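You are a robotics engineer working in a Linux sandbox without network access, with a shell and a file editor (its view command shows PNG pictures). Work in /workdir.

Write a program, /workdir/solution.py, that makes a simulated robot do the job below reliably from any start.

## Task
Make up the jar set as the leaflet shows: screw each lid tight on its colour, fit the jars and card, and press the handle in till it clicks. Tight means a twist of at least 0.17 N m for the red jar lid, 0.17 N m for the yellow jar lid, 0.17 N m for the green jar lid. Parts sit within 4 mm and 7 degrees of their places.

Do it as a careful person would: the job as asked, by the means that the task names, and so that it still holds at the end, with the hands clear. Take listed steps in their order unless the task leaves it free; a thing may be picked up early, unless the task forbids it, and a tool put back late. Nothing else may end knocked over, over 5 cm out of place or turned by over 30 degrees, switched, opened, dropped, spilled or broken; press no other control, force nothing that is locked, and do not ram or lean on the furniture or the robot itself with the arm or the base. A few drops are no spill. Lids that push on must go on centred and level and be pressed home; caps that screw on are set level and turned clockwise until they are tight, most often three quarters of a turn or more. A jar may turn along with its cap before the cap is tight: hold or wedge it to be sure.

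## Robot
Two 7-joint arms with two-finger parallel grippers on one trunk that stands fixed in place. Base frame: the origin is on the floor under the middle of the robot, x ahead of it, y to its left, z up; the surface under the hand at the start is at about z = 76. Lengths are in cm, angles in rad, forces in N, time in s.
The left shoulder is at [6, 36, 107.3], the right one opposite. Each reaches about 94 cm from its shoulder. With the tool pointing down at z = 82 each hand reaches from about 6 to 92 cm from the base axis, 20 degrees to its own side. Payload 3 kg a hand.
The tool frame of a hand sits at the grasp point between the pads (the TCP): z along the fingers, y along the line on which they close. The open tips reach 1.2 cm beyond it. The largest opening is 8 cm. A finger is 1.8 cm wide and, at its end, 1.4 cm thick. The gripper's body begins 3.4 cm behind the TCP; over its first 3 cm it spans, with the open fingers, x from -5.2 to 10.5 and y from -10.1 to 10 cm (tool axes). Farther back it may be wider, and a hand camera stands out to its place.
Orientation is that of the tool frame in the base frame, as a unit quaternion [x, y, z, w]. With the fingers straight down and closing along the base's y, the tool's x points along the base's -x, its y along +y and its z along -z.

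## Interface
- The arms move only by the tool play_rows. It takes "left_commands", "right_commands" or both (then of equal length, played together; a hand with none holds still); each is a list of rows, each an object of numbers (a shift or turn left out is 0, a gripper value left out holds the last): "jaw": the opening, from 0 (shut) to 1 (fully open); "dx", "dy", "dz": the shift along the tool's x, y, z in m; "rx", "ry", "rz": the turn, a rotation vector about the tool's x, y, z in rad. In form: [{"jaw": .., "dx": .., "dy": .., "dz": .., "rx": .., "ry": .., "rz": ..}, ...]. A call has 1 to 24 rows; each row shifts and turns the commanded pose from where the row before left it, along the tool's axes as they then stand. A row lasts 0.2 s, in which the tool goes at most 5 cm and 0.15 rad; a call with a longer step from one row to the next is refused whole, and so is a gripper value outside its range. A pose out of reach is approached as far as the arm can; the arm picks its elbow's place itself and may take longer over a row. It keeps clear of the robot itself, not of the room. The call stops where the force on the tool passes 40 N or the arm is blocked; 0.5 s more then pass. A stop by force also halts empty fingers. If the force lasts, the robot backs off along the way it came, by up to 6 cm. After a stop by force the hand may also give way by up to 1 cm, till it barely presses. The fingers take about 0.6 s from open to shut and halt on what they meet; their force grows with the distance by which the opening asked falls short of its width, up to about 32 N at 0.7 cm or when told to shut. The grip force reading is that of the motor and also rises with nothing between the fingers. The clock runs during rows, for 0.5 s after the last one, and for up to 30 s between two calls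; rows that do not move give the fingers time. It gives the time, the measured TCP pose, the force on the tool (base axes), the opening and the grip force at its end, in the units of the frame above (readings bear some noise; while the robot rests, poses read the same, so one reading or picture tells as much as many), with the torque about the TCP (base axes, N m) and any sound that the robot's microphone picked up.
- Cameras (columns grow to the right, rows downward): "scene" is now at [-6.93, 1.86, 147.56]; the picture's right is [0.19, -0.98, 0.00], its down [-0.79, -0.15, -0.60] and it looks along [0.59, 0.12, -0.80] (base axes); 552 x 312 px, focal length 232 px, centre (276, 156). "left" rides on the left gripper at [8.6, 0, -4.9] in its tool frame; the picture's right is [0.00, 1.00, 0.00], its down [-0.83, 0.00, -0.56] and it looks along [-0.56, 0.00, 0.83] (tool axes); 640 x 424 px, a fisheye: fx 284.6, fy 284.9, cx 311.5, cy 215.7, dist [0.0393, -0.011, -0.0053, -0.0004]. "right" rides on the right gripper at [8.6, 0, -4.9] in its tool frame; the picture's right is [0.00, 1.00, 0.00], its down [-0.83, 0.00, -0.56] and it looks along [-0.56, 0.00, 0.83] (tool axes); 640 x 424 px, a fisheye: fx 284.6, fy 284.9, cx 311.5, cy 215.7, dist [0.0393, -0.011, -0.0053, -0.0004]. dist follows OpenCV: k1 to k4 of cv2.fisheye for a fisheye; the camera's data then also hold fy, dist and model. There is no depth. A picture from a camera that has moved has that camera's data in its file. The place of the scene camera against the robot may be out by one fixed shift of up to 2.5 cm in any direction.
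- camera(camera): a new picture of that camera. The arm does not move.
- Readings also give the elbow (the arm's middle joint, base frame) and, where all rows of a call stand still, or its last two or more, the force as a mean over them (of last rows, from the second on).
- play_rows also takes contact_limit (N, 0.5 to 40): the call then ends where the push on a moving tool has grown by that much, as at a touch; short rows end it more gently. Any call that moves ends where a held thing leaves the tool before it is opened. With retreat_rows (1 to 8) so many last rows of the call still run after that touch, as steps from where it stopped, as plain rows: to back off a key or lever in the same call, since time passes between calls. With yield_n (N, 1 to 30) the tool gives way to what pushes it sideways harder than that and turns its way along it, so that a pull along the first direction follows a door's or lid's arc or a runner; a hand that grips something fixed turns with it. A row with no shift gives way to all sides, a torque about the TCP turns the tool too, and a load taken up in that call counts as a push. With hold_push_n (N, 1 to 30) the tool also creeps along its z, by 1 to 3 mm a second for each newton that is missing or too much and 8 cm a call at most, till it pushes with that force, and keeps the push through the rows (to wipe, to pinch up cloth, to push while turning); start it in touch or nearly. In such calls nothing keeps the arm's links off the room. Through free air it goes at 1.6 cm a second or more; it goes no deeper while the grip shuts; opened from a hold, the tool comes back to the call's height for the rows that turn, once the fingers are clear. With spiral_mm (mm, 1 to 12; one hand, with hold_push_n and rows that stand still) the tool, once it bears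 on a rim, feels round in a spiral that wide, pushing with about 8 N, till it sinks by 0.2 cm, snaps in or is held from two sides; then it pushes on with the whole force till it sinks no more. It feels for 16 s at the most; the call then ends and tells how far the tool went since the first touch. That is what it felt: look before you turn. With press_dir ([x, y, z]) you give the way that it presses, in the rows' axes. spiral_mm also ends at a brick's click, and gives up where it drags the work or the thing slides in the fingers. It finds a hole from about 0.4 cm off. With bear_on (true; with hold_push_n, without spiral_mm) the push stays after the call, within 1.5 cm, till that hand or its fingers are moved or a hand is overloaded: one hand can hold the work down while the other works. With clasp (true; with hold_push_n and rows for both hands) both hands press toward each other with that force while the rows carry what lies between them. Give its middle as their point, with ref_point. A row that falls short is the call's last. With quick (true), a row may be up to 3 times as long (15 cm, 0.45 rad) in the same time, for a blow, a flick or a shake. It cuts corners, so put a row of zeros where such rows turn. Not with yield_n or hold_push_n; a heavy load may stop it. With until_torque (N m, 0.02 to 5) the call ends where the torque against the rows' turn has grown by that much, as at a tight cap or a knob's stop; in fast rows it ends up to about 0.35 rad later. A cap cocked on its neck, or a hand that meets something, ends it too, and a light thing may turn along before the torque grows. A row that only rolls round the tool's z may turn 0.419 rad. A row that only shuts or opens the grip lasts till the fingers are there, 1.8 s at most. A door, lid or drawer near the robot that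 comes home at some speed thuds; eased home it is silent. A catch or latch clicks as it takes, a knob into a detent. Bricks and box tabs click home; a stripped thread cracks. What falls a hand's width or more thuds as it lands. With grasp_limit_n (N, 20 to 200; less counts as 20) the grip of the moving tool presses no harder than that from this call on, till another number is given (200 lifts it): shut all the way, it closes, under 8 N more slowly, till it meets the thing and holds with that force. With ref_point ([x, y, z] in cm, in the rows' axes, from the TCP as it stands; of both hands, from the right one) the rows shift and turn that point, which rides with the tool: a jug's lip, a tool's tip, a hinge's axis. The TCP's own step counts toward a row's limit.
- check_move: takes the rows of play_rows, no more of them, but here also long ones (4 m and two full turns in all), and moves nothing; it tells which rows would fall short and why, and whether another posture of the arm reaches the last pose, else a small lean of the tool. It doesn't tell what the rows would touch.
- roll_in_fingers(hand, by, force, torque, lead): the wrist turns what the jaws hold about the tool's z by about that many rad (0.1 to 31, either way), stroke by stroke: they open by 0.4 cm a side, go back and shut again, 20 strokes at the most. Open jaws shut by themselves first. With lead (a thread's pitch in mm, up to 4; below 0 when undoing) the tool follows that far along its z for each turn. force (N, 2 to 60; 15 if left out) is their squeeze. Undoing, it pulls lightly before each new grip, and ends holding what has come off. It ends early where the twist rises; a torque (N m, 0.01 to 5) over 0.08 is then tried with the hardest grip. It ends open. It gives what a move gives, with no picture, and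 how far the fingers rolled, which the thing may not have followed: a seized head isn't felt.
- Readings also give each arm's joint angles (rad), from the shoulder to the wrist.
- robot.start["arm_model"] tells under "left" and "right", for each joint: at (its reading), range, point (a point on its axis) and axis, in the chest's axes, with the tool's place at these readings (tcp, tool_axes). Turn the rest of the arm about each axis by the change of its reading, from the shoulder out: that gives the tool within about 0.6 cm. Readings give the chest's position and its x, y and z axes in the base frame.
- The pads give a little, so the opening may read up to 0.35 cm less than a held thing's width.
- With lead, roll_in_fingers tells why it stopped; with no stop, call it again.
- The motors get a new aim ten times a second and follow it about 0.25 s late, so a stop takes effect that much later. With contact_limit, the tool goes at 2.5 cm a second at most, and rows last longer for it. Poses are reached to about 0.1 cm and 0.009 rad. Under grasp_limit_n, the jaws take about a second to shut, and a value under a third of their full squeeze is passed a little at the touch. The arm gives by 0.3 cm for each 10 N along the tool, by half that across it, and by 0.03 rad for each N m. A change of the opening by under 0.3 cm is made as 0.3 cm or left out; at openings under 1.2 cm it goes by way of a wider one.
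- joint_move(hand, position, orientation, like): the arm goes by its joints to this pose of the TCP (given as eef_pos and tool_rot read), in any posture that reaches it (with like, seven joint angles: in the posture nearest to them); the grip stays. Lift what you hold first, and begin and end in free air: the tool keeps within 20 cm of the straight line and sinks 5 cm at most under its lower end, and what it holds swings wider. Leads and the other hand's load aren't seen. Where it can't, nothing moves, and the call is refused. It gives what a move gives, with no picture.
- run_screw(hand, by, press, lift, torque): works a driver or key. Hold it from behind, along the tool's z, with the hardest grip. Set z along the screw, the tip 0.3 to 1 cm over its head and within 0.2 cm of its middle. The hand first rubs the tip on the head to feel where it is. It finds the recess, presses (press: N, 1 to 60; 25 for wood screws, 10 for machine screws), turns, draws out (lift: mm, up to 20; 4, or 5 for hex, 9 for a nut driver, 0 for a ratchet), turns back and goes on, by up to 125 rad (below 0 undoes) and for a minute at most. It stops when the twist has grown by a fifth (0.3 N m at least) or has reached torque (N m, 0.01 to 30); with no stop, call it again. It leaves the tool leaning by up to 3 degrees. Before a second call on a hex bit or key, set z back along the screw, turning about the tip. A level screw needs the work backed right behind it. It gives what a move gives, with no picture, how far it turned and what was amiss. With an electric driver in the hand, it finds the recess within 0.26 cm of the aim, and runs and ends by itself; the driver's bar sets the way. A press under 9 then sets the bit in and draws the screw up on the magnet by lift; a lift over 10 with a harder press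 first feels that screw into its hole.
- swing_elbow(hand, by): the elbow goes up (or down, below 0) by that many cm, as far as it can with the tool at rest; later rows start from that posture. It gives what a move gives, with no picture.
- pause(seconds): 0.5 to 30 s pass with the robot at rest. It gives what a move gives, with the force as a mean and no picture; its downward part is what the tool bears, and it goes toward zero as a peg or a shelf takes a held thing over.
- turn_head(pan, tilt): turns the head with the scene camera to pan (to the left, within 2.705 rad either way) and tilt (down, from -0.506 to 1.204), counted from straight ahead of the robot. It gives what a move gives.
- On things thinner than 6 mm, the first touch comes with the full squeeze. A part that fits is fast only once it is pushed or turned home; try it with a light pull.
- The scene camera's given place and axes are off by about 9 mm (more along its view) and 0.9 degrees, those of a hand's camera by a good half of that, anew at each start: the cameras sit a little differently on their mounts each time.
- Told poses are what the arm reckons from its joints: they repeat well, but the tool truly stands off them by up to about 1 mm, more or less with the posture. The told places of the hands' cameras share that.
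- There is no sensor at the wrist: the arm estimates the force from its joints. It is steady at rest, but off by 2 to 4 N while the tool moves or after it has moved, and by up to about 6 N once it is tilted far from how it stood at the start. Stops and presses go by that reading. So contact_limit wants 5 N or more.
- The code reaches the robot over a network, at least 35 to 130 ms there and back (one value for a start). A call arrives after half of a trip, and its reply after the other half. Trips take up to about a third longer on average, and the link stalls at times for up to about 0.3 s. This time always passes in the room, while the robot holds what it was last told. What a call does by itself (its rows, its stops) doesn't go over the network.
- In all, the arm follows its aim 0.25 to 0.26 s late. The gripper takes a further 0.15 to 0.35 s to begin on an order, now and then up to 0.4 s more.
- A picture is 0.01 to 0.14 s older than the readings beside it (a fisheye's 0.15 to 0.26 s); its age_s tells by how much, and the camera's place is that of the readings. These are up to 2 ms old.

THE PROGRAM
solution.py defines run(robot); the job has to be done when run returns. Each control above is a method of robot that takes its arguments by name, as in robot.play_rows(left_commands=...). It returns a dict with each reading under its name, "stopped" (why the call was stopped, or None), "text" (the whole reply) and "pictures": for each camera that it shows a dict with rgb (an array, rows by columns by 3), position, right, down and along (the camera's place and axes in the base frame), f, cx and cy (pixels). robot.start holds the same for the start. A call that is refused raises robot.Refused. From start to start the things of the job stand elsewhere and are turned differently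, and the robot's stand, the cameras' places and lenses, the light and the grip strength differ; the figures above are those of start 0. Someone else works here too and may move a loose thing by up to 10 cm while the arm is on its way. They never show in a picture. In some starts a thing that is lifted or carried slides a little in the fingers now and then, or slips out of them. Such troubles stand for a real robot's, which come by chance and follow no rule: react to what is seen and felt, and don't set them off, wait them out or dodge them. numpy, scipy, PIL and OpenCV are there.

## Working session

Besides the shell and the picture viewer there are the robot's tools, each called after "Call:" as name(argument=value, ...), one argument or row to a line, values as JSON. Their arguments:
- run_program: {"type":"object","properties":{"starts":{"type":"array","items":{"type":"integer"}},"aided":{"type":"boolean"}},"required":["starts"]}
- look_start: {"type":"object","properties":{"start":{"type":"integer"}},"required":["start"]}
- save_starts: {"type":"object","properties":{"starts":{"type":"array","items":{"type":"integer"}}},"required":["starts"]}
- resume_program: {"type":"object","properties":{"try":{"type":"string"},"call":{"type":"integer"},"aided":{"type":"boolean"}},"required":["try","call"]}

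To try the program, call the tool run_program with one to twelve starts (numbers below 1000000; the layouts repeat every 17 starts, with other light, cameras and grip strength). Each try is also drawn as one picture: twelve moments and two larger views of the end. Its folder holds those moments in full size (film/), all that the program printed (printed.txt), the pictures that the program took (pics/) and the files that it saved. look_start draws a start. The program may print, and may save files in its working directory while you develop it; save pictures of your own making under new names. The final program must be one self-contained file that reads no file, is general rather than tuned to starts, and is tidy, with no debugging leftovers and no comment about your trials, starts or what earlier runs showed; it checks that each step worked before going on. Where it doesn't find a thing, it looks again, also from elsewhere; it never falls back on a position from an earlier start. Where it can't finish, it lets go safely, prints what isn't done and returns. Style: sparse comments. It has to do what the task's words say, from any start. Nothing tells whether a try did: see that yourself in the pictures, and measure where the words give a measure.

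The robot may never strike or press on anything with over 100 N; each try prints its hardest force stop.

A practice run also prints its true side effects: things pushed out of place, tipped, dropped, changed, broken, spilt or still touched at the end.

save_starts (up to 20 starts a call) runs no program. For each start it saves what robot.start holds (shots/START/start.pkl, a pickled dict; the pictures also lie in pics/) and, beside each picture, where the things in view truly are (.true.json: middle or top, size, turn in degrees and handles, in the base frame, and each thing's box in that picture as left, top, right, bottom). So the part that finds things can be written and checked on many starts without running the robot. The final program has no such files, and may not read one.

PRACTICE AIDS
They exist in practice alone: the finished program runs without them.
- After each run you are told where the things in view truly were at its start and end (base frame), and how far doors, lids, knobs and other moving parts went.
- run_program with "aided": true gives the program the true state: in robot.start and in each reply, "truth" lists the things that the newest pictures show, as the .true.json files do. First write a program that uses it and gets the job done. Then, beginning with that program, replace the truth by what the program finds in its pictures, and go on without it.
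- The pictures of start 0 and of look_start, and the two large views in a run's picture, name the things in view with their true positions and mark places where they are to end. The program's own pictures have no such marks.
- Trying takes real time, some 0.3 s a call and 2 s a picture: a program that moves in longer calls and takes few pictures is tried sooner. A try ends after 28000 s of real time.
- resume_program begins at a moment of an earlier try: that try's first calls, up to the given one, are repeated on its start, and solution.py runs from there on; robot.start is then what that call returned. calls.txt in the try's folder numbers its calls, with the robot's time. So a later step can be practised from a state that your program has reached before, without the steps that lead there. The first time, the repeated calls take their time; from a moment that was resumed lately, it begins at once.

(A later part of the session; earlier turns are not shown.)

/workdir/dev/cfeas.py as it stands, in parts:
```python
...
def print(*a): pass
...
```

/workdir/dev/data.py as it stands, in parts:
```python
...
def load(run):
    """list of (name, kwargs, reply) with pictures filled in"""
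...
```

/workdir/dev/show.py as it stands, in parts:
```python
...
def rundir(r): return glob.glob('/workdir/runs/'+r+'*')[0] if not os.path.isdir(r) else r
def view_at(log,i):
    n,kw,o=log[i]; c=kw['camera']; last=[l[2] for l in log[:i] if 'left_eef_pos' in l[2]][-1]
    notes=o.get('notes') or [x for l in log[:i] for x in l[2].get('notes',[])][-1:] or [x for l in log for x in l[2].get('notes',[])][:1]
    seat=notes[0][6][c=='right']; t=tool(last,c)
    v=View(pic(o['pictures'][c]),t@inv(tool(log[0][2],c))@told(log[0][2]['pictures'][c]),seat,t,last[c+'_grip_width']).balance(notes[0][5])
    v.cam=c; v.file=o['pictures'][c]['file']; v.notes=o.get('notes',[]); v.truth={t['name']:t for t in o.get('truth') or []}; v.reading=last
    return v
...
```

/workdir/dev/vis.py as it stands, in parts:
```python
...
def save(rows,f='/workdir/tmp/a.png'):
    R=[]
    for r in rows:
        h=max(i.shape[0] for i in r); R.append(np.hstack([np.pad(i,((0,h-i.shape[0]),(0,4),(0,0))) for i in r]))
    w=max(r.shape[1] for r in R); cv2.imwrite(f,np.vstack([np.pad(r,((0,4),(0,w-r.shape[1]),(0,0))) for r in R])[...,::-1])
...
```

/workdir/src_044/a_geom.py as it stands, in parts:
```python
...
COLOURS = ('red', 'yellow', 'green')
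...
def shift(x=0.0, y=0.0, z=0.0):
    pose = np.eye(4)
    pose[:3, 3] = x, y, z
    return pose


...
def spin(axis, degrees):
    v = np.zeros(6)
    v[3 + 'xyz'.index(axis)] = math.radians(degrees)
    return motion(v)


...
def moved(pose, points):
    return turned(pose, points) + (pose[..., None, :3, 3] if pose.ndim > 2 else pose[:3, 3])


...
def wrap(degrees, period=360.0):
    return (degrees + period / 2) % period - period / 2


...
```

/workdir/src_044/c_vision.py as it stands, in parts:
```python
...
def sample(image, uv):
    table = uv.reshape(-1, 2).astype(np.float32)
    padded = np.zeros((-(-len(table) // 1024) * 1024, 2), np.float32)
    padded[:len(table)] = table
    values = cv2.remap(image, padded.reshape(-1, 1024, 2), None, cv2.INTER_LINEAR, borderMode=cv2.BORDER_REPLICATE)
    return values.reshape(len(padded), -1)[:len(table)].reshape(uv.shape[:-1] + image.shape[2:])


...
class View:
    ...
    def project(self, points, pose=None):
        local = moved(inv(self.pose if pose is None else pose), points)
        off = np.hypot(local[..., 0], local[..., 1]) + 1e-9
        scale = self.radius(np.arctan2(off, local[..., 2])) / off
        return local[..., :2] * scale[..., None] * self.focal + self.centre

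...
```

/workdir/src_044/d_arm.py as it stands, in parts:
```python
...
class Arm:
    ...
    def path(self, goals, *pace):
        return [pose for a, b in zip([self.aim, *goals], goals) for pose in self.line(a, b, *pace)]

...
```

```bash
cd /workdir && cat > tmp/leaf.py <<'EOF'
import sys; sys.path.insert(0,'/workdir/dev')
from show import *
log=load(rundir('045_start408')); best=None
for i,(n,kw,o) in enumerate(log):
    if n!='camera': continue
    t={t['name']:t for t in o.get('truth') or []}.get('leaflet')
    if not t: continue
    v=view_at(log,i); P=shift(*t['centre'])@spin('y',24)
    ys,zs=np.meshgrid(np.linspace(20,-20,1000),np.linspace(15,-15,750))
    uv=v.project(moved(P,np.stack([0*ys,ys,zs],-1).reshape(-1,3))).reshape(750,1000,2)
    c=sample(v.clear,uv[::10,::10]).mean(); area=np.linalg.norm(uv[375,600]-uv[375,400])*np.linalg.norm(uv[475,500]-uv[275,500])
    if best is None or c**4*area>best[0]: best=(c**4*area,i,uv,v.file)
print(best[:2])
im=cv2.remap(cv2.imread(best[3]),best[2].astype(np.float32),None,cv2.INTER_CUBIC); cv2.imwrite('/workdir/tmp/a.png',im)
EOF
python tmp/leaf.py
```

```text
(np.float64(371.9160404870569), 25)
```

View /workdir/tmp/a.png

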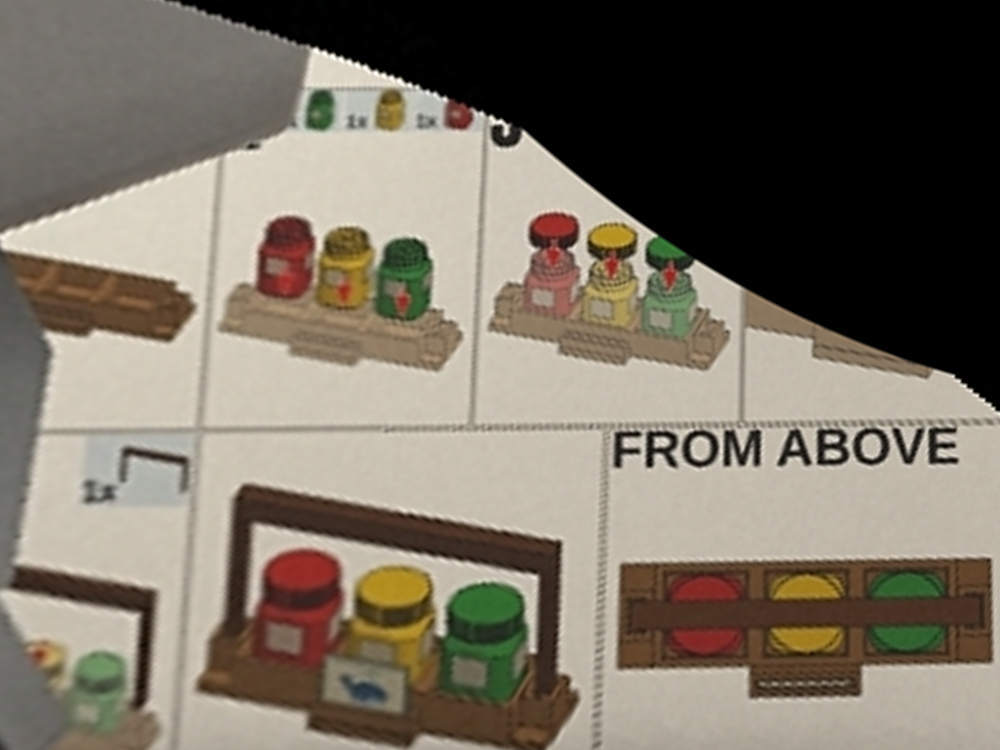

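```bash
cd /workdir && cat > tmp/leaf2.py <<'EOF'
import sys; sys.path.insert(0,'/workdir/dev')
from show import *
seen={}; I=[]
for d in sorted(glob.glob('/workdir/runs/045*')+glob.glob('/workdir/runs/038*')+glob.glob('/workdir/runs/032*'),reverse=True):
    s=int(d.split('start')[1])
    if s%17 in seen: continue
    log=load(d); best=None
    for i,(n,kw,o) in enumerate(log[:120]):
        if n!='camera': continue
        t={t['name']:t for t in o.get('truth') or []}.get('leaflet')
        if not t: continue
        v=view_at(log,i); P=shift(*t['centre'])@spin('y',24)
        ys,zs=np.meshgrid(np.linspace(14,-22,290),np.linspace(-2,-16,120))
        uv=v.project(moved(P,np.stack([0*ys,ys,zs],-1).reshape(-1,3))).reshape(120,290,2)
        c=sample(v.clear,uv[::10,::10]).mean(); area=np.linalg.norm(uv[60,200]-uv[60,100])*np.linalg.norm(uv[100,150]-uv[20,150])
        if best is None or c**8*area>best[0]: best=(c**8*area,i,uv,v.file)
    if not best: continue
    seen[s%17]=1
    im=np.ascontiguousarray(cv2.remap(cv2.imread(best[3]),best[2].astype(np.float32),None,cv2.INTER_CUBIC)[...,::-1]); cv2.putText(im,str(s),(3,14),0,.5,(255,0,255),2); I.append(im)
print(sorted(seen)); save([I[k:k+4] for k in range(0,len(I),4)])
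EOF
python tmp/leaf2.py
```

```text
[0, 1, 2, 3, 4, 5, 6, 7, 8, 9, 10, 12, 13, 14, 15, 16]
```

View /workdir/tmp/a.png

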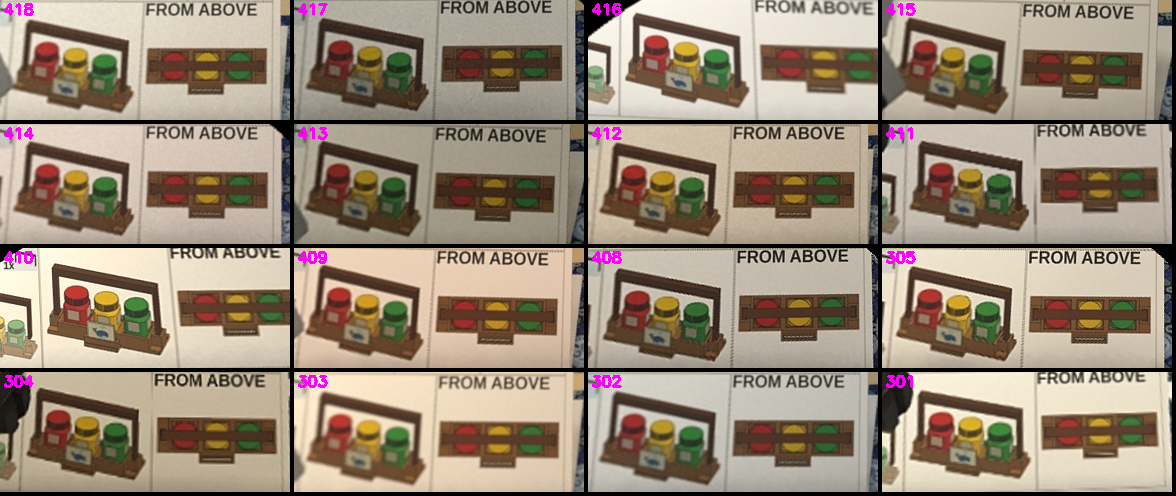

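```bash
cd /workdir && cat dev/endtruth.py; python dev/endtruth.py 045; python dev/brief.py 045 | cut -c1-220 | tail -48
```

```text
import sys,glob; sys.path.insert(0,'/workdir/dev')
from show import *
for d in [d for r in sys.argv[1:] for d in sorted(glob.glob('/workdir/runs/'+r+'*'))]:
    log=load(d); T={}
    for n,kw,o in log:
        for t in o.get('truth') or []: T[t['name']]=t
    if not T: continue
    c=T['wooden jar carrier']; C=flat(*c['centre'],c['yaw'])@shift(0,.91,-1.5)
    f=lambda n:' '.join('%.2f'%v for v in moved(inv(C),np.array(T[n]['centre'])))+' t%d y%d'%(T[n]['tilt'],wrap(T[n]['yaw']-c['yaw'],90))
    print(d[-12:],'card',f('whale card'),'| handle',f('carrying handle'),'|',[f(k+' sweet jar').split(' ',2)[2] for k in COLOURS])
045_start212 card -0.01 -4.45 3.10 t0 y0 | handle 0.07 0.01 7.20 t0 y0 | ['4.40 t0 y-3', '4.40 t0 y-2', '4.40 t0 y-4']
045_start408 card -0.14 -4.63 3.10 t4 y0 | handle 0.04 -0.01 7.20 t0 y0 | ['4.40 t0 y-3', '4.40 t0 y-2', '4.40 t0 y-2']
045_start409 card 0.00 -4.41 3.10 t0 y0 | handle 0.02 0.03 7.20 t0 y0 | ['4.40 t0 y-1', '4.40 t0 y5', '4.40 t0 y-3']
045_start410 card 0.05 -4.40 3.10 t0 y0 | handle -0.02 0.01 7.20 t0 y0 | ['4.40 t0 y-3', '4.40 t0 y-2', '4.40 t0 y-2']
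045_start411 card -0.01 -4.36 3.10 t0 y0 | handle 0.03 0.07 7.20 t0 y0 | ['4.40 t0 y-3', '4.40 t0 y-2', '4.40 t0 y-3']
045_start412 card -0.02 -4.53 3.10 t4 y0 | handle -0.01 0.09 7.20 t0 y0 | ['4.40 t0 y-2', '4.40 t0 y-1', '4.40 t0 y-2']
045_start413 card -0.09 -4.56 3.10 t4 y0 | handle -0.03 -0.00 7.20 t0 y0 | ['4.40 t0 y-2', '4.40 t0 y-1', '4.40 t0 y-2']
045_start414 card -0.12 -4.55 3.10 t4 y0 | handle -0.01 0.04 7.20 t0 y0 | ['4.40 t0 y-2', '4.40 t0 y-3', '4.40 t0 y-4']
045_start415 card -0.11 -4.51 3.10 t4 y0 | handle 0.00 0.03 7.20 t0 y0 | ['4.40 t0 y-2', '4.40 t0 y-6', '4.40 t0 y-3']
045_start416 card -0.18 -4.42 3.10 t0 y0 | handle -0.03 0.09 7.20 t0 y0 | ['4.40 t0 y-2', '4.40 t0 y-2', '4.40 t0 y-2']
045_start417 card -0.00 -4.51 3.10 t4 y0 | handle 0.00 0.09 7.20 t0 y0 | ['4.40 t0 y-6', '4.40 t0 y-3', '4.40 t0 y-4']
045_start418 card 0.10 -4.31 3.10 t0 y0 | handle -0.09 0.09 7.20 t0 y0 | ['4.40 t0 y-2', '4.40 t0 y-1', '4.40 t0 y-2']
   [307] green lid L 1.3 g0 -0.08 tight@458 F13 max-early 0.18 [0.24 0.34 0.33 0.38 0.38 0.37 0.63] <drag -0.0 left [-3. -4.] 0>
   [417] card R 2.3 g2 0.46
   [458] handle R 3.1 g2 1.62 1.80 1.62 -0.07 <pressed 15 -0.09> <pressed 25 -0.25 heard: snap> !![503] The set is made up.!!
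== 045_start414
   [32] red jar L 0.9 g0 -0.10
   [54] yellow jar L 0.8 g0 0.02
   [76] green jar L 0.9 g0 0.02
   [98] red lid L 1.0 g0 -0.03 tight@461 F12 max-early 0.28 [0.44 0.29 0.26 0.35 0.34 0.60 0.66]
   [194] yellow lid L 0.8 g0 -0.01 tight@459 F11 max-early 0.20 [0.10 0.36 0.33 0.29 0.30 0.87 0.85]
   [288] green lid L 2.1 g0 -0.08 tight@461 F10 max-early 0.26 [0.03 0.07 0.11 0.29 0.38 0.63 0.79]
   [387] card L 0.9 g0 0.44
   [422] handle L 1.4 g0 0.15 <pressed 15 0.02 heard: snap> !![450] The set is made up.!!
== 045_start415
   [32] red jar L 1.2 g0 0.02
   [56] yellow jar R 1.5 g0 -0.12
   [82] green jar L 1.1 g0 0.01
   [106] red lid R 1.2 g0 -0.08 tight@460 F12 max-early 0.11 [0.13 0.19 0.23 0.30 0.32 0.75 0.82]
   [200] yellow lid R 1.0 g0 -0.07 tight@470 F10 max-early 0.04 [0.02 0.09 0.06 0.13 0.41 0.45 0.47]
   [301] green lid L 1.0 g0 -0.05 tight@463 F11 max-early 0.31 [0.41 0.42 0.36 0.46 0.42 0.75 0.75] <drag -0.0 left [0. 4.] -25>
   [416] card L 3.1 g0 0.50
   [454] handle R 1.0 g0 -0.05 <pressed 15 -0.17 heard: snap> !![482] The set is made up.!!
== 045_start416
   [32] red jar L 1.4 g0 -0.01
   [54] yellow jar L 1.5 g0 0.00
   [76] green jar L 2.9 g0 0.00
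   [98] red lid L 1.6 g0 -0.07 tight@461 F8 max-early 0.11 [0.07 0.11 0.29 0.21 0.34 0.43 0.43]
   [197] yellow lid L 1.2 g0 0.08 tight@470 F14 max-early 0.19 [0.14 0.18 0.29 0.35 0.37 0.53 0.88]
   [300] green lid R 2.0 g0 -0.08 tight@461 F12 max-early 0.13 [-0.06 0.01 0.29 0.31 0.31 0.47 0.45]
   [399] card R 1.0 g12 0.46
   [434] handle R 4.2 g1 0.10 <pressed 15 0.01 heard: snap> !![464] The set is made up.!!
== 045_start417
   [32] red jar L 1.5 g0 -0.18
   [54] yellow jar L 1.1 g0 -0.16
   [76] green jar L 3.5 g19 -0.17
   [98] red lid L 1.2 g0 0.01 tight@459 F10 max-early 0.17 [0.08 0.33 0.38 0.27 0.29 0.65 0.67]
   [192] yellow lid L 1.7 g0 -0.07 tight@463 F11 max-early 0.11 [0.35 0.19 0.22 0.18 0.30 0.28 0.84]
   [291] green lid R 2.0 g0 -0.04 tight@462 F12 max-early 0.35 [-0.01 0.28 0.14 0.19 0.48 0.45 0.89]
   [384] card R 1.0 g12 0.44 <drag -6.7 left [-3. 0.] 0>
   [436] handle R 3.1 g1 0.14 <pressed 15 0.04 heard: snap> !![464] The set is made up.!!
== 045_start418
   [32] red jar L 1.5 g0 0.00
   [56] yellow jar R 1.7 g0 -0.14
   [81] green jar L 1.5 g0 0.02
   [103] red lid L 1.8 g0 -0.01 tight@460 F12 max-early 0.17 [0.22 0.19 0.20 0.08 0.20 0.48 0.76]
   [201] yellow lid R 2.0 g0 0.00 tight@469 F10 max-early 0.17 [-0.04 -0.05 0.08 0.14 0.51 0.74 0.72]
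   [303] green lid L 2.0 g0 -0.06 tight@459 F10 max-early 0.10 [0.07 0.32 0.31 0.42 0.09 0.45 0.90]
   [399] card R 3.2 g12 0.52 !![427] card: it does not sit in its place!!
   [448] handle R 1.1 g0 -0.03 <pressed 15 -0.17 heard: snap> !![476] The set is made up.!!
```

```bash
cd /workdir && grep -v screw runs/045_start418/debug.txt | grep -v refit | awk -F'[][]' '$2>=399 && $2<=450' | cut -c1-160; python - <<'EOF'
import sys,glob; sys.path.insert(0,'/workdir/dev')
from show import *
A=[]
for d in sorted(sum((glob.glob('/workdir/runs/'+r+'*') for r in('031','032','038','045')),[])):
    for n,kw,o in load(d):
        T={t['name']:t for t in o.get('truth') or []}
        c=T.get('wooden jar carrier')
        for k in COLOURS:
            j=T.get(k+' sweet jar')
            if c and j and abs(j['centre'][2]-81.3)<.11 and j['tilt']<2 and np.linalg.norm(np.subtract(j['centre'],c['centre'])[:2])<7.2: A.append(wrap(j['yaw']-c['yaw'],90))
print(np.unique(A,return_counts=True))
H=[float(l.split()[-1]) for f in glob.glob('/workdir/runs/045*/debug.txt') for l in open(f) if 'hollow' in l]; print(sorted(H))
EOF
```

```text
[399]    way card right 3.2 grip 12 twist 22 -91
[405]    confirm card was (-0.13 -0.09 -0.00 -0.1 0.0) fit (-0.03 -0.09 -0.00 -0.2 0.0) sh 0.80 n 55 lk 0.72
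[411]    confirm carrier was (-0.03 -0.17 0.00 -0.1 0.0) fit (-0.08 -0.11 0.00 -0.1 0.0) sh 0.85 n 162 lk 0.79
[414]    confirm carrier was (-0.08 -0.11 0.00 -0.1 0.0) fit (-0.01 -0.07 0.00 0.1 0.0) sh 0.76 n 81 lk 0.59
[414]    confirm carrier was (-0.08 -0.11 0.00 -0.1 0.0) fit (-0.05 -0.10 0.00 -0.1 0.0) sh 0.80 n 228 lk 0.72
[417]    sag 0.92
[421]    short 0.52 (0, 0) 
[427]    confirm carrier was (-0.05 -0.10 0.00 -0.1 0.0) fit (-0.08 -0.08 0.00 -0.1 0.0) sh 0.87 n 159 lk 0.75
[427]    confirm card was (0.03 -0.07 -0.60 -1.1 -12.0) fit (0.07 -0.17 -0.49 -2.1 -3.5) sh 1.00 n 34 lk 0.79
[427]    confirm card was (0.03 -0.07 0.00 -1.1 -12.0) fit (-0.13 0.00 -0.10 -2.9 -4.7) sh 0.86 n 30 lk 0.77
[427]    confirm card was (0.51 -0.11 -0.05 -1.1 -0.0) fit (0.08 -0.06 -0.13 -3.9 -6.4) sh 0.73 n 27 lk 0.73
[427]    confirm card was (-0.44 -0.03 -0.05 -1.1 0.0) fit (-0.04 0.04 0.13 -0.4 -0.1) sh 1.00 n 36 lk 0.69
[427] card: it does not sit in its place
[437]    confirm carrier was (0.02 -0.08 0.00 -0.1 0.0) fit (-0.03 -0.08 0.00 0.2 0.0) sh 0.90 n 125 lk 0.74
[437]    confirm card was (0.06 -0.07 0.00 0.2 0.0) fit (0.01 -0.07 0.04 0.3 0.2) sh 1.00 n 34 lk 0.83
[437]    confirm card was (0.06 -0.07 0.60 0.2 0.0) fit (-0.01 0.09 0.31 -0.1 0.4) sh 1.00 n 34 lk 0.81
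[437]    confirm card was (0.54 -0.11 0.55 0.2 12.0) fit (-0.05 0.15 0.36 -0.2 5.5) sh 0.72 n 26 lk 0.82
[437]    confirm card was (-0.41 -0.03 0.55 0.2 12.0) fit (0.00 0.07 0.29 0.2 0.2) sh 1.00 n 34 lk 0.81
[445]    confirm carrier was (-0.03 -0.08 0.00 0.2 0.0) fit (-0.09 -0.07 0.00 0.3 0.0) sh 0.85 n 324 lk 0.68
[448]    way handle right 1.1 grip 0 twist -60 -86
(array([-7., -6., -5., -4., -3., -2., -1.,  0.,  1.,  2.,  3.,  5.]), array([   23,   583,  1373,  3290,  6443, 15000, 10424, 11487,  2425,   102,    76,   231]))
[0.005, 0.006, 0.006, 0.006, 0.007, 0.007, 0.008, 0.008, 0.008, 0.008, 0.009, 0.009, 0.01, 0.01, 0.01, 0.011, 0.011, 0.012, 0.013, 0.014, 0.015, 0.015, 0.016, 0.016, 0.017, 0.019, 0.021, 0.022, 0.023, 0.023, 0.025, 0.026, 0.028, 0.029, 0.03, 0.03]
```

```bash
cd /workdir && cat runs/0[34]*/debug.txt | grep -o "heard: [a-z ]*" | sort | uniq -c
```

```text
     40 heard: snap
    293 heard: thud
    434 heard: thudheard
```

Call:
run_program(
  starts=[419,420,421,422,423,424,1025,1026,1027,1028,1029,1030],
  aided=true,
)

```text
start 419: the program ran to its end; ended at 662 s after 470 calls; force stops 0; side effects: none; picture: runs/046_start419/film.png
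truly, at the start (base frame, cm): wooden jar carrier middle [66.0, 20.5, 78.4], turned 66.0 degrees; red sweet jar middle [63.3, 37.7, 80.5], turned -166.0 degrees; yellow sweet jar middle [64.6, 47.9, 80.5], turned 6.0 degrees; green sweet jar middle [47.5, 25.4, 80.5], turned 165.0 degrees; whale card middle [70.0, -10.0, 79.7], turned -90.0 degrees; red jar lid middle [62.2, -1.9, 77.7], turned -32.0 degrees; yellow jar lid middle [52.9, 1.9, 77.7], turned 161.0 degrees; green jar lid middle [44.6, -8.6, 77.4], turned 14.0 degrees; carrying handle middle [61.5, -21.5, 83.8], turned 0.0 degrees; gift with a red bow middle [86.0, 40.7, 85.9], turned -89.0 degrees; handle holder middle [61.5, -21.5, 77.9], turned 0.0 degrees; slotted block middle [70.0, -10.0, 77.7], turned -90.0 degrees; beige work board middle [60.5, 11.0, 76.4], turned -90.0 degrees; maroon gift middle [86.1, 40.9, 79.2], turned -91.0 degrees
truly, at the end (base frame, cm): wooden jar carrier middle [63.0, 20.6, 78.4], turned 63.0 degrees; red sweet jar middle [59.2, 15.1, 81.3], turned 151.0 degrees; yellow sweet jar middle [62.1, 21.0, 81.3], turned -28.0 degrees; green sweet jar middle [65.1, 26.9, 81.3], turned 151.0 degrees; whale card middle [66.1, 19.0, 80.0], turned 63.0 degrees; red jar lid middle [59.2, 15.1, 84.5], turned -119.0 degrees; yellow jar lid middle [62.1, 21.0, 84.5], turned 93.0 degrees; green jar lid middle [65.1, 26.9, 84.5], turned -1.0 degrees; carrying handle middle [62.1, 21.0, 84.1], turned 63.0 degrees
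truly, parts that move: upper blank right front tab turns from 90 (shut) to 0 (open) degrees: -0 at the start, -0 to -0 on the way, -0 at the end
[470] The set is made up.

start 420: the program ran to its end; ended at 716 s after 488 calls; force stops 0; side effects: none; picture: runs/046_start420/film.png
truly, at the start (base frame, cm): wooden jar carrier middle [57.8, 3.4, 78.4], turned -90.0 degrees; red sweet jar middle [45.4, 37.8, 80.5], turned -172.0 degrees; yellow sweet jar middle [59.7, 22.3, 80.5], turned 63.0 degrees; green sweet jar middle [42.0, 30.3, 80.5], turned 81.0 degrees; whale card middle [64.2, -17.6, 79.7], turned -90.0 degrees; red jar lid middle [52.1, -21.4, 77.7], turned -160.0 degrees; yellow jar lid middle [41.6, -12.5, 77.7], turned 92.0 degrees; green jar lid middle [46.3, -1.9, 77.7], turned 96.0 degrees; carrying handle middle [55.7, -29.1, 83.8], turned 0.0 degrees; leaflet middle [82.3, 2.9, 89.3], turned -87.0 degrees; gift with a red bow middle [81.0, 35.7, 85.9], turned -89.0 degrees; handle holder middle [55.7, -29.1, 77.9], turned 0.0 degrees; beige work board middle [54.7, 3.4, 76.4], turned -90.0 degrees; maroon gift middle [81.1, 35.9, 79.2], turned -91.0 degrees; slotted block middle [64.2, -17.6, 77.7], turned -90.0 degrees
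truly, at the end (base frame, cm): wooden jar carrier middle [57.9, 3.3, 78.4], turned -109.0 degrees; red sweet jar middle [61.0, 9.2, 81.3], turned 159.0 degrees; yellow sweet jar middle [58.8, 3.0, 81.3], turned 69.0 degrees; green sweet jar middle [56.6, -3.2, 81.3], turned 69.0 degrees; whale card middle [54.6, 4.5, 80.0], turned -109.0 degrees; red jar lid middle [61.0, 9.2, 84.5], turned 141.0 degrees; yellow jar lid middle [58.8, 3.0, 84.5], turned 21.0 degrees; green jar lid middle [56.6, -3.2, 84.5], turned -40.0 degrees; carrying handle middle [58.8, 2.9, 84.1], turned 70.0 degrees; handle holder middle [55.7, -29.2, 77.9], turned 0.0 degrees
[35] red jar: the red jar is not where it was seen
[488] The set is made up.

start 421: the program ran to its end; ended at 760 s after 520 calls; force stops 0; side effects: none; picture: runs/046_start421/film.png
truly, at the start (base frame, cm): wooden jar carrier middle [63.6, 6.0, 78.4], turned -90.0 degrees; red sweet jar middle [72.2, 22.8, 80.5], turned 105.0 degrees; yellow sweet jar middle [52.4, 4.4, 80.5], turned 157.0 degrees; green sweet jar middle [44.1, 25.7, 80.2], turned -77.0 degrees; whale card middle [70.0, -15.0, 79.7], turned -90.0 degrees; red jar lid middle [44.1, 0.0, 77.3], turned -133.0 degrees; yellow jar lid middle [47.5, 13.7, 77.7], turned 39.0 degrees; green jar lid middle [49.0, -8.1, 77.7], turned 7.0 degrees; carrying handle middle [61.5, -26.5, 83.8], turned 0.0 degrees; handle holder middle [61.5, -26.5, 77.9], turned 0.0 degrees; beige work board middle [60.5, 6.0, 76.4], turned -90.0 degrees; slotted block middle [70.0, -15.0, 77.7], turned -90.0 degrees; gift with a red bow middle [86.0, 35.7, 85.9], turned -89.0 degrees
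truly, at the end (base frame, cm): wooden jar carrier middle [63.6, 6.2, 78.4], turned -93.0 degrees; red sweet jar middle [64.9, 12.7, 81.3], turned 85.0 degrees; yellow sweet jar middle [64.6, 6.2, 81.3], turned 175.0 degrees; green sweet jar middle [64.2, -0.4, 81.3], turned -94.0 degrees; whale card middle [60.1, 6.5, 80.0], turned -93.0 degrees; red jar lid middle [64.9, 12.7, 84.5], turned 128.0 degrees; yellow jar lid middle [64.6, 6.2, 84.5], turned -51.0 degrees; green jar lid middle [64.2, -0.4, 84.5], turned -63.0 degrees; carrying handle middle [64.6, 6.2, 84.1], turned 87.0 degrees; handle holder middle [61.5, -26.5, 77.9], turned 0.0 degrees
[39] red jar: it slipped from the fingers
[471] handle: it slipped from the fingers
[520] The set is made up.

start 422: the program ran to its end; ended at 753 s after 520 calls; force stops 0; side effects: none; picture: runs/046_start422/film.png
truly, at the start (base frame, cm): wooden jar carrier middle [45.7, 18.9, 78.4], turned 89.0 degrees; red sweet jar middle [63.9, 32.6, 80.5], turned 160.0 degrees; yellow sweet jar middle [66.6, 22.4, 80.5], turned 116.0 degrees; green sweet jar middle [67.8, 48.8, 80.5], turned -69.0 degrees; whale card middle [70.0, -5.0, 79.7], turned -90.0 degrees; red jar lid middle [59.6, 11.7, 77.7], turned 18.0 degrees; yellow jar lid middle [56.5, 4.2, 77.7], turned -80.0 degrees; green jar lid middle [53.0, -6.0, 77.7], turned -118.0 degrees; carrying handle middle [61.5, -16.5, 83.8], turned 0.0 degrees; beige work board middle [60.5, 16.0, 76.4], turned -90.0 degrees; handle holder middle [61.5, -16.5, 77.9], turned 0.0 degrees; slotted block middle [70.0, -5.0, 77.7], turned -90.0 degrees; leaflet middle [88.0, 12.4, 89.3], turned -91.0 degrees
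truly, at the end (base frame, cm): wooden jar carrier middle [55.1, 38.9, 78.4], turned 80.0 degrees; red sweet jar middle [53.0, 32.6, 81.3], turned 166.0 degrees; yellow sweet jar middle [54.2, 39.1, 81.3], turned 78.0 degrees; green sweet jar middle [55.3, 45.5, 81.3], turned 168.0 degrees; whale card middle [58.5, 38.3, 80.0], turned 80.0 degrees; red jar lid middle [53.0, 32.6, 84.5], turned -61.0 degrees; yellow jar lid middle [54.2, 39.1, 84.5], turned -144.0 degrees; green jar lid middle [55.3, 45.5, 84.5], turned 173.0 degrees; carrying handle middle [54.2, 39.1, 84.1], turned 80.0 degrees
truly, parts that move: upper blank right front tab turns from 90 (shut) to 0 (open) degrees: -0 at the start, -0 to -0 on the way, -0 at the end; upper blank right wall turns from 90 (shut) to 0 (open) degrees: 0 at the start, 0 to 0 on the way, 0 at the end
[331] green lid: it slipped from the fingers
[520] The set is made up.

start 423: the program ran to its end; ended at 672 s after 463 calls; force stops 0; side effects: none; picture: runs/046_start423/film.png
truly, at the start (base frame, cm): wooden jar carrier middle [60.8, 14.6, 78.4], turned 24.0 degrees; red sweet jar middle [47.1, 42.0, 80.5], turned -132.0 degrees; yellow sweet jar middle [55.6, 31.9, 80.5], turned 39.0 degrees; green sweet jar middle [65.9, 52.0, 80.5], turned -179.0 degrees; whale card middle [70.4, -4.8, 79.7], turned -90.0 degrees; red jar lid middle [53.4, -7.3, 77.7], turned -90.0 degrees; yellow jar lid middle [61.4, -3.8, 77.7], turned -90.0 degrees; green jar lid middle [45.1, -1.8, 77.4], turned 122.0 degrees; carrying handle middle [61.9, -16.3, 83.8], turned 0.0 degrees; handle holder middle [61.9, -16.3, 77.9], turned 0.0 degrees; beige work board middle [60.9, 16.2, 76.4], turned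 -90.0 degrees; slotted block middle [70.4, -4.8, 77.7], turned -90.0 degrees; gift with a red bow middle [86.0, 45.7, 85.9], turned -89.0 degrees; leaflet middle [87.2, 13.3, 89.3], turned -91.0 degrees
truly, at the end (base frame, cm): wooden jar carrier middle [60.9, 14.9, 78.4], turned 20.0 degrees; red sweet jar middle [54.4, 13.4, 81.3], turned -162.0 degrees; yellow sweet jar middle [60.5, 15.7, 81.3], turned 18.0 degrees; green sweet jar middle [66.7, 18.0, 81.3], turned -162.0 degrees; whale card middle [62.2, 11.6, 80.0], turned 20.0 degrees; red jar lid middle [54.4, 13.4, 84.5], turned 179.0 degrees; yellow jar lid middle [60.5, 15.7, 84.5], turned -159.0 degrees; green jar lid middle [66.7, 18.0, 84.5], turned 128.0 degrees; carrying handle middle [60.6, 15.8, 84.1], turned 20.0 degrees
truly, parts that move: upper blank right front tab turns from 90 (shut) to 0 (open) degrees: -0 at the start, -0 to -0 on the way, -0 at the end; lower blank right front tab turns from 90 (shut) to 0 (open) degrees: -0 at the start, -0 to -0 on the way, -0 at the end
[463] The set is made up.

start 424: the program ran to its end; ended at 753 s after 510 calls; force stops 0; side effects: none; picture: runs/046_start424/film.png
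truly, at the start (base frame, cm): wooden jar carrier middle [66.9, 8.0, 78.4], turned -175.0 degrees; red sweet jar middle [55.2, 46.0, 80.5], turned -81.0 degrees; yellow sweet jar middle [74.1, 45.6, 80.5], turned 55.0 degrees; green sweet jar middle [66.6, 49.1, 80.5], turned -180.0 degrees; whale card middle [75.2, -8.7, 79.7], turned -90.0 degrees; red jar lid middle [49.4, 2.4, 77.3], turned 71.0 degrees; yellow jar lid middle [58.6, 18.1, 77.7], turned -123.0 degrees; green jar lid middle [54.1, -5.6, 77.7], turned -64.0 degrees; carrying handle middle [66.7, -20.2, 83.8], turned 0.0 degrees; handle holder middle [66.7, -20.2, 77.9], turned 0.0 degrees; slotted block middle [75.2, -8.7, 77.7], turned -90.0 degrees; beige work board middle [65.7, 12.3, 76.4], turned -90.0 degrees; gift with a red bow middle [91.0, 40.7, 85.9], turned -89.0 degrees
truly, at the end (base frame, cm): wooden jar carrier middle [63.8, 7.8, 78.4], turned -161.0 degrees; red sweet jar middle [70.4, 9.1, 81.3], turned -163.0 degrees; yellow sweet jar middle [64.1, 6.9, 81.3], turned 114.0 degrees; green sweet jar middle [57.9, 4.7, 81.3], turned -163.0 degrees; whale card middle [62.6, 11.1, 80.0], turned -161.0 degrees; red jar lid middle [70.4, 9.1, 84.5], turned 65.0 degrees; yellow jar lid middle [64.1, 6.9, 84.5], turned -109.0 degrees; green jar lid middle [57.9, 4.7, 84.5], turned -111.0 degrees; carrying handle middle [64.1, 6.9, 84.1], turned 19.0 degrees
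truly, parts that move: upper blank right front tab turns from 90 (shut) to 0 (open) degrees: -0 at the start, -0 to -0 on the way, -0 at the end; lower blank right front tab turns from 90 (shut) to 0 (open) degrees: -0 at the start, -0 to -0 on the way, -0 at the end; upper blank front wall turns from 90 (shut) to 0 (open) degrees: 0 at the start, 0 to 0 on the way, 0 at the end
[39] red jar: it slipped from the fingers
[84] yellow jar: it slipped from the fingers
[510] The set is made up.

start 1025: the program ran to its end; ended at 138 s after 57 calls; force stops 0; side effects: none; picture: runs/046_start1025/film.png
truly, at the start (base frame, cm): wooden jar carrier middle [69.9, 16.9, 78.4], turned -5.0 degrees; red sweet jar middle [60.9, 58.8, 78.5], turned -156.0 degrees; yellow sweet jar middle [62.8, 29.3, 80.5], turned 36.0 degrees; green sweet jar middle [76.9, 34.2, 80.5], turned -138.0 degrees; whale card middle [80.0, -5.0, 79.7], turned -90.0 degrees; red jar lid middle [60.0, 5.4, 77.7], turned 175.0 degrees; yellow jar lid middle [68.9, 0.0, 77.7], turned 36.0 degrees; green jar lid middle [54.5, -8.4, 77.4], turned 35.0 degrees; carrying handle middle [71.5, -16.5, 83.8], turned 0.0 degrees; handle holder middle [71.5, -16.5, 77.9], turned 0.0 degrees; beige work board middle [70.5, 16.0, 76.4], turned -90.0 degrees; slotted block middle [80.0, -5.0, 77.7], turned -90.0 degrees
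truly, at the end (base frame, cm): wooden jar carrier middle [69.9, 16.9, 78.4], turned -5.0 degrees; red sweet jar middle [69.4, 51.5, 79.4], turned -83.0 degrees; yellow sweet jar middle [62.8, 29.3, 80.5], turned 36.0 degrees; green sweet jar middle [76.9, 34.2, 80.5], turned -138.0 degrees; whale card middle [80.0, -5.0, 79.7], turned -90.0 degrees; red jar lid middle [60.0, 5.4, 77.7], turned 175.0 degrees; yellow jar lid middle [68.9, 0.0, 77.7], turned 36.0 degrees; green jar lid middle [54.5, -8.4, 77.4], turned 35.0 degrees; carrying handle middle [71.5, -16.5, 83.8], turned 0.0 degrees
truly, parts that move: lower blank right front tab turns from 90 (shut) to 0 (open) degrees: -0 at the start, -0 to -0 on the way, -0 at the end; upper blank right front tab turns from 90 (shut) to 0 (open) degrees: -0 at the start, -0 to -0 on the way, -0 at the end
[41] red jar: it slipped from the fingers
[55] red jar: no way to take the red jar to its place
[55] red jar: no way to take the red jar to its place
[55] red jar: no way to take the red jar to its place
[55] red jar: no way to take the red jar to its place
[55] red jar: no way to take the red jar to its place
[55] red jar: no way to take the red jar to its place
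[55] red jar: no way to take the red jar to its place
[55] red jar: no way to take the red jar to its place
[55] red jar: no way to take the red jar to its place
[55] red jar: no way to take the red jar to its place
[55] red jar: no way to take the red jar to its place
[57] Not done: red jar, yellow jar, green jar, red lid, yellow lid, green lid, card, handle

start 1026: the program ran to its end; ended at 659 s after 461 calls; force stops 0; side effects: none; picture: runs/046_start1026/film.png
truly, at the start (base frame, cm): wooden jar carrier middle [51.0, 10.4, 78.4], turned -11.0 degrees; red sweet jar middle [54.2, 30.3, 80.5], turned -97.0 degrees; yellow sweet jar middle [64.4, 35.2, 80.5], turned 125.0 degrees; green sweet jar middle [60.8, 50.0, 80.5], turned -168.0 degrees; whale card middle [64.7, -7.9, 79.7], turned -90.0 degrees; red jar lid middle [46.1, -12.2, 77.7], turned 92.0 degrees; yellow jar lid middle [39.4, -2.4, 77.4], turned -66.0 degrees; green jar lid middle [51.7, -0.9, 77.7], turned 87.0 degrees; carrying handle middle [56.1, -19.3, 83.8], turned 0.0 degrees; gift with a red bow middle [81.0, 40.7, 85.9], turned -89.0 degrees; handle holder middle [56.1, -19.3, 77.9], turned 0.0 degrees; beige work board middle [55.3, 13.2, 76.4], turned -90.0 degrees; maroon gift middle [81.1, 40.9, 79.2], turned -90.0 degrees; slotted block middle [64.7, -7.9, 77.7], turned -90.0 degrees
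truly, at the end (base frame, cm): wooden jar carrier middle [50.9, 9.8, 78.4], turned -17.0 degrees; red sweet jar middle [44.8, 12.6, 81.3], turned -109.0 degrees; yellow sweet jar middle [51.2, 10.7, 81.3], turned 71.0 degrees; green sweet jar middle [57.5, 8.7, 81.3], turned 160.0 degrees; whale card middle [49.9, 6.4, 80.0], turned -17.0 degrees; red jar lid middle [44.8, 12.6, 84.5], turned 124.0 degrees; yellow jar lid middle [51.2, 10.7, 84.5], turned -95.0 degrees; green jar lid middle [57.5, 8.7, 84.5], turned -28.0 degrees; carrying handle middle [51.2, 10.7, 84.1], turned -17.0 degrees
truly, parts that move: upper blank right front tab turns from 90 (shut) to 0 (open) degrees: -0 at the start, -0 to -0 on the way, -0 at the end; lower blank right front tab turns from 90 (shut) to 0 (open) degrees: -0 at the start, -0 to -0 on the way, -0 at the end
[461] The set is made up.

start 1027: the program ran to its end; ended at 721 s after 482 calls; force stops 0; side effects: none; picture: runs/046_start1027/film.png
truly, at the start (base frame, cm): wooden jar carrier middle [56.3, 13.9, 78.4], turned 90.0 degrees; red sweet jar middle [52.8, 40.8, 80.5], turned -45.0 degrees; yellow sweet jar middle [38.7, 22.8, 80.1], turned -117.0 degrees; green sweet jar middle [43.2, 35.3, 80.5], turned -37.0 degrees; whale card middle [65.0, -15.0, 79.7], turned -90.0 degrees; red jar lid middle [55.6, -15.0, 77.7], turned 26.0 degrees; yellow jar lid middle [41.7, 12.3, 77.7], turned 132.0 degrees; green jar lid middle [47.2, -1.4, 77.7], turned -167.0 degrees; carrying handle middle [56.5, -26.5, 83.8], turned 0.0 degrees; handle holder middle [56.5, -26.5, 77.9], turned 0.0 degrees; gift with a red bow middle [81.0, 35.7, 85.9], turned -89.0 degrees; slotted block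 middle [65.0, -15.0, 77.7], turned -90.0 degrees; maroon gift middle [81.1, 35.9, 79.2], turned -91.0 degrees; beige work board middle [55.5, 6.0, 76.4], turned -90.0 degrees; leaflet middle [82.1, 2.8, 89.3], turned -92.0 degrees
truly, at the end (base frame, cm): wooden jar carrier middle [56.2, 13.0, 78.4], turned 44.0 degrees; red sweet jar middle [50.9, 9.1, 81.3], turned -136.0 degrees; yellow sweet jar middle [55.5, 13.7, 81.3], turned -141.0 degrees; green sweet jar middle [60.3, 18.3, 81.3], turned -137.0 degrees; whale card middle [58.7, 10.5, 80.0], turned 44.0 degrees; red jar lid middle [50.9, 9.1, 84.5], turned -22.0 degrees; yellow jar lid middle [55.5, 13.7, 84.5], turned -9.0 degrees; green jar lid middle [60.3, 18.3, 84.5], turned 103.0 degrees; carrying handle middle [55.5, 13.7, 84.1], turned 44.0 degrees; handle holder middle [56.6, -26.6, 77.9], turned 0.0 degrees
truly, parts that move: upper blank right front tab turns from 90 (shut) to 0 (open) degrees: -0 at the start, -0 to -0 on the way, -0 at the end; lower blank right front tab turns from 90 (shut) to 0 (open) degrees: -0 at the start, -0 to -0 on the way, -0 at the end
[436] card: it does not sit in its place
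[482] The set is made up.

start 1028: the program ran to its end; ended at 680 s after 475 calls; force stops 0; side effects: none; picture: runs/046_start1028/film.png
truly, at the start (base frame, cm): wooden jar carrier middle [73.0, 4.7, 78.4], turned -90.0 degrees; red sweet jar middle [69.9, 37.7, 80.5], turned 18.0 degrees; yellow sweet jar middle [75.5, 25.5, 80.5], turned 175.0 degrees; green sweet jar middle [63.5, 16.7, 80.5], turned -85.0 degrees; whale card middle [79.4, -16.3, 79.7], turned -90.0 degrees; red jar lid middle [56.7, -19.9, 77.7], turned 1.0 degrees; yellow jar lid middle [56.3, 4.3, 77.7], turned 113.0 degrees; green jar lid middle [62.5, -7.5, 77.7], turned 91.0 degrees; carrying handle middle [70.9, -27.8, 83.8], turned 0.0 degrees; beige work board middle [69.9, 4.7, 76.4], turned -90.0 degrees; gift with a red bow middle [96.0, 35.7, 85.9], turned -89.0 degrees; handle holder middle [70.9, -27.8, 77.9], turned 0.0 degrees; maroon gift middle [96.1, 35.9, 79.2], turned -90.0 degrees
truly, at the end (base frame, cm): wooden jar carrier middle [73.0, 4.8, 78.4], turned -93.0 degrees; red sweet jar middle [74.4, 11.4, 81.3], turned -6.0 degrees; yellow sweet jar middle [74.0, 4.8, 81.3], turned 84.0 degrees; green sweet jar middle [73.6, -1.8, 81.3], turned -97.0 degrees; whale card middle [69.4, 5.1, 80.0], turned -93.0 degrees; red jar lid middle [74.4, 11.4, 84.5], turned -57.0 degrees; yellow jar lid middle [74.0, 4.8, 84.5], turned 25.0 degrees; green jar lid middle [73.6, -1.8, 84.5], turned 57.0 degrees; carrying handle middle [74.0, 4.8, 84.1], turned 87.0 degrees
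truly, parts that move: upper blank right front tab turns from 90 (shut) to 0 (open) degrees: -0 at the start, -0 to -0 on the way, -0 at the end
[79] green jar: the green jar is not where it was seen
[475] The set is made up.

start 1029: the program ran to its end; ended at 764 s after 506 calls; force stops 0; side effects: none; picture: runs/046_start1029/film.png
truly, at the start (base frame, cm): wooden jar carrier middle [73.4, 6.2, 78.4], turned -91.0 degrees; red sweet jar middle [59.0, 13.0, 80.5], turned 8.0 degrees; yellow sweet jar middle [59.0, 39.2, 80.5], turned -65.0 degrees; green sweet jar middle [82.0, 39.1, 80.5], turned -157.0 degrees; whale card middle [79.6, -14.9, 79.7], turned -91.0 degrees; red jar lid middle [54.6, -1.6, 77.4], turned 18.0 degrees; yellow jar lid middle [64.6, -1.4, 77.7], turned 97.0 degrees; green jar lid middle [60.9, -12.9, 77.7], turned -125.0 degrees; carrying handle middle [71.0, -26.3, 83.8], turned -1.0 degrees; handle holder middle [71.0, -26.3, 77.9], turned -1.0 degrees; beige work board middle [70.3, 6.2, 76.4], turned -91.0 degrees
truly, at the end (base frame, cm): wooden jar carrier middle [70.4, 6.6, 78.4], turned -93.0 degrees; red sweet jar middle [71.6, 13.2, 81.3], turned -8.0 degrees; yellow sweet jar middle [71.4, 6.6, 81.3], turned -95.0 degrees; green sweet jar middle [71.1, 0.0, 81.3], turned 85.0 degrees; whale card middle [66.9, 6.9, 80.0], turned -93.0 degrees; red jar lid middle [71.6, 13.2, 84.5], turned -89.0 degrees; yellow jar lid middle [71.4, 6.6, 84.5], turned 10.0 degrees; green jar lid middle [71.1, 0.0, 84.5], turned 159.0 degrees; carrying handle middle [71.3, 6.6, 84.1], turned 87.0 degrees
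truly, parts that move: upper blank right front tab turns from 90 (shut) to 0 (open) degrees: -0 at the start, -0 to -0 on the way, -0 at the end; upper blank front wall turns from 90 (shut) to 0 (open) degrees: 0 at the start, 0 to 0 on the way, 0 at the end; lower blank right front tab turns from 90 (shut) to 0 (open) degrees: -0 at the start, -0 to -0 on the way, -0 at the end
[203] yellow lid: the fingers closed to 0.0 cm
[506] The set is made up.

start 1030: the program ran to its end; ended at 689 s after 474 calls; force stops 0; side effects: none; picture: runs/046_start1030/film.png
truly, at the start (base frame, cm): wooden jar carrier middle [61.4, 6.4, 78.4], turned -180.0 degrees; red sweet jar middle [68.6, 28.7, 80.5], turned -157.0 degrees; yellow sweet jar middle [44.6, 28.6, 80.3], turned 143.0 degrees; green sweet jar middle [52.9, 47.2, 80.5], turned 164.0 degrees; whale card middle [70.0, -10.0, 79.7], turned -90.0 degrees; red jar lid middle [47.6, -5.9, 77.7], turned -39.0 degrees; yellow jar lid middle [43.9, 3.9, 77.3], turned 13.0 degrees; green jar lid middle [60.5, -12.5, 77.7], turned 35.0 degrees; carrying handle middle [61.5, -21.5, 83.8], turned 0.0 degrees; handle holder middle [61.5, -21.5, 77.9], turned 0.0 degrees; beige work board middle [60.5, 11.0, 76.4], turned -90.0 degrees; slotted block middle [70.0, -10.0, 77.7], turned -90.0 degrees; gift with a red bow middle [86.0, 40.7, 85.9], turned -89.0 degrees
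truly, at the end (base frame, cm): wooden jar carrier middle [61.2, 6.0, 78.4], turned 176.0 degrees; red sweet jar middle [67.7, 4.7, 81.3], turned 173.0 degrees; yellow sweet jar middle [61.2, 5.1, 81.3], turned 84.0 degrees; green sweet jar middle [54.5, 5.6, 81.3], turned 174.0 degrees; whale card middle [61.4, 9.5, 80.0], turned 176.0 degrees; red jar lid middle [67.7, 4.7, 84.5], turned -116.0 degrees; yellow jar lid middle [61.2, 5.1, 84.5], turned -78.0 degrees; green jar lid middle [54.5, 5.6, 84.5], turned 106.0 degrees; carrying handle middle [61.2, 5.1, 84.1], turned -4.0 degrees
[474] The set is made up.
```

```bash
cd /workdir && grep -v screw runs/046_start1025/debug.txt | grep -v "found .* was\|refit" | tail -24 | cut -c1-160 | uniq; python dev/show.py 046_start1025 2 1 49 55
```

```text
[28]    confirm yellow jar was (7.21 -11.43 1.45 -40.8 0.0) fit (7.37 -10.24 1.52 -41.3 2.9) sh 0.22 n 21 lk -0.02
[28]    confirm yellow lid was (1.11 17.87 6.85 0.0 0.0) fit (1.16 17.31 6.92 0.0 2.7) sh 0.38 n 90 lk -0.02
[28]    confirm yellow lid was (1.11 17.87 7.45 0.0 0.0) fit (0.93 17.97 7.48 0.0 0.2) sh 0.37 n 89 lk -0.01
[28]    confirm green jar was (-0.37 -16.88 0.85 43.2 0.0) fit (-0.17 -17.93 0.92 44.1 3.1) sh 0.23 n 27 lk 0.02
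[28]    confirm green jar was (-0.37 -16.88 1.45 43.2 0.0) fit (0.47 -15.99 1.53 44.6 2.4) sh 0.21 n 25 lk 0.00
[28]    confirm green lid was (22.03 25.72 7.15 0.0 -14.0) fit (21.98 25.82 7.16 0.0 -13.5) sh 0.36 n 91 lk -0.02
[28]    confirm green lid was (22.03 25.72 7.75 0.0 -14.0) fit (22.11 25.80 7.80 0.0 -13.6) sh 0.34 n 85 lk -0.01
[32]    way red jar left 1.7 grip 5 twist 117 -37
[36]    confirm red jar was (-0.02 -0.11 0.05 0.7 -0.0) fit (-0.00 -0.08 0.05 0.6 -0.0) sh 1.00 n 12 lk 0.99
[41] red jar: it slipped from the fingers
[55]    confirm red jar was (-5.92 -33.08 1.95 -11.8 -90.0) fit (-5.94 -33.07 1.95 -11.8 -90.0) sh 0.18 n 6 lk 0.10
[55]    confirm red jar was (-5.92 -33.08 2.55 -11.8 -90.0) fit (-5.60 -33.33 2.72 -13.0 -81.6) sh 0.39 n 14 lk 0.27
[55] red jar: no way to take the red jar to its place
[57] Not done: red jar, yellow jar, green jar, red lid, yellow lid, green lid, card, handle
```

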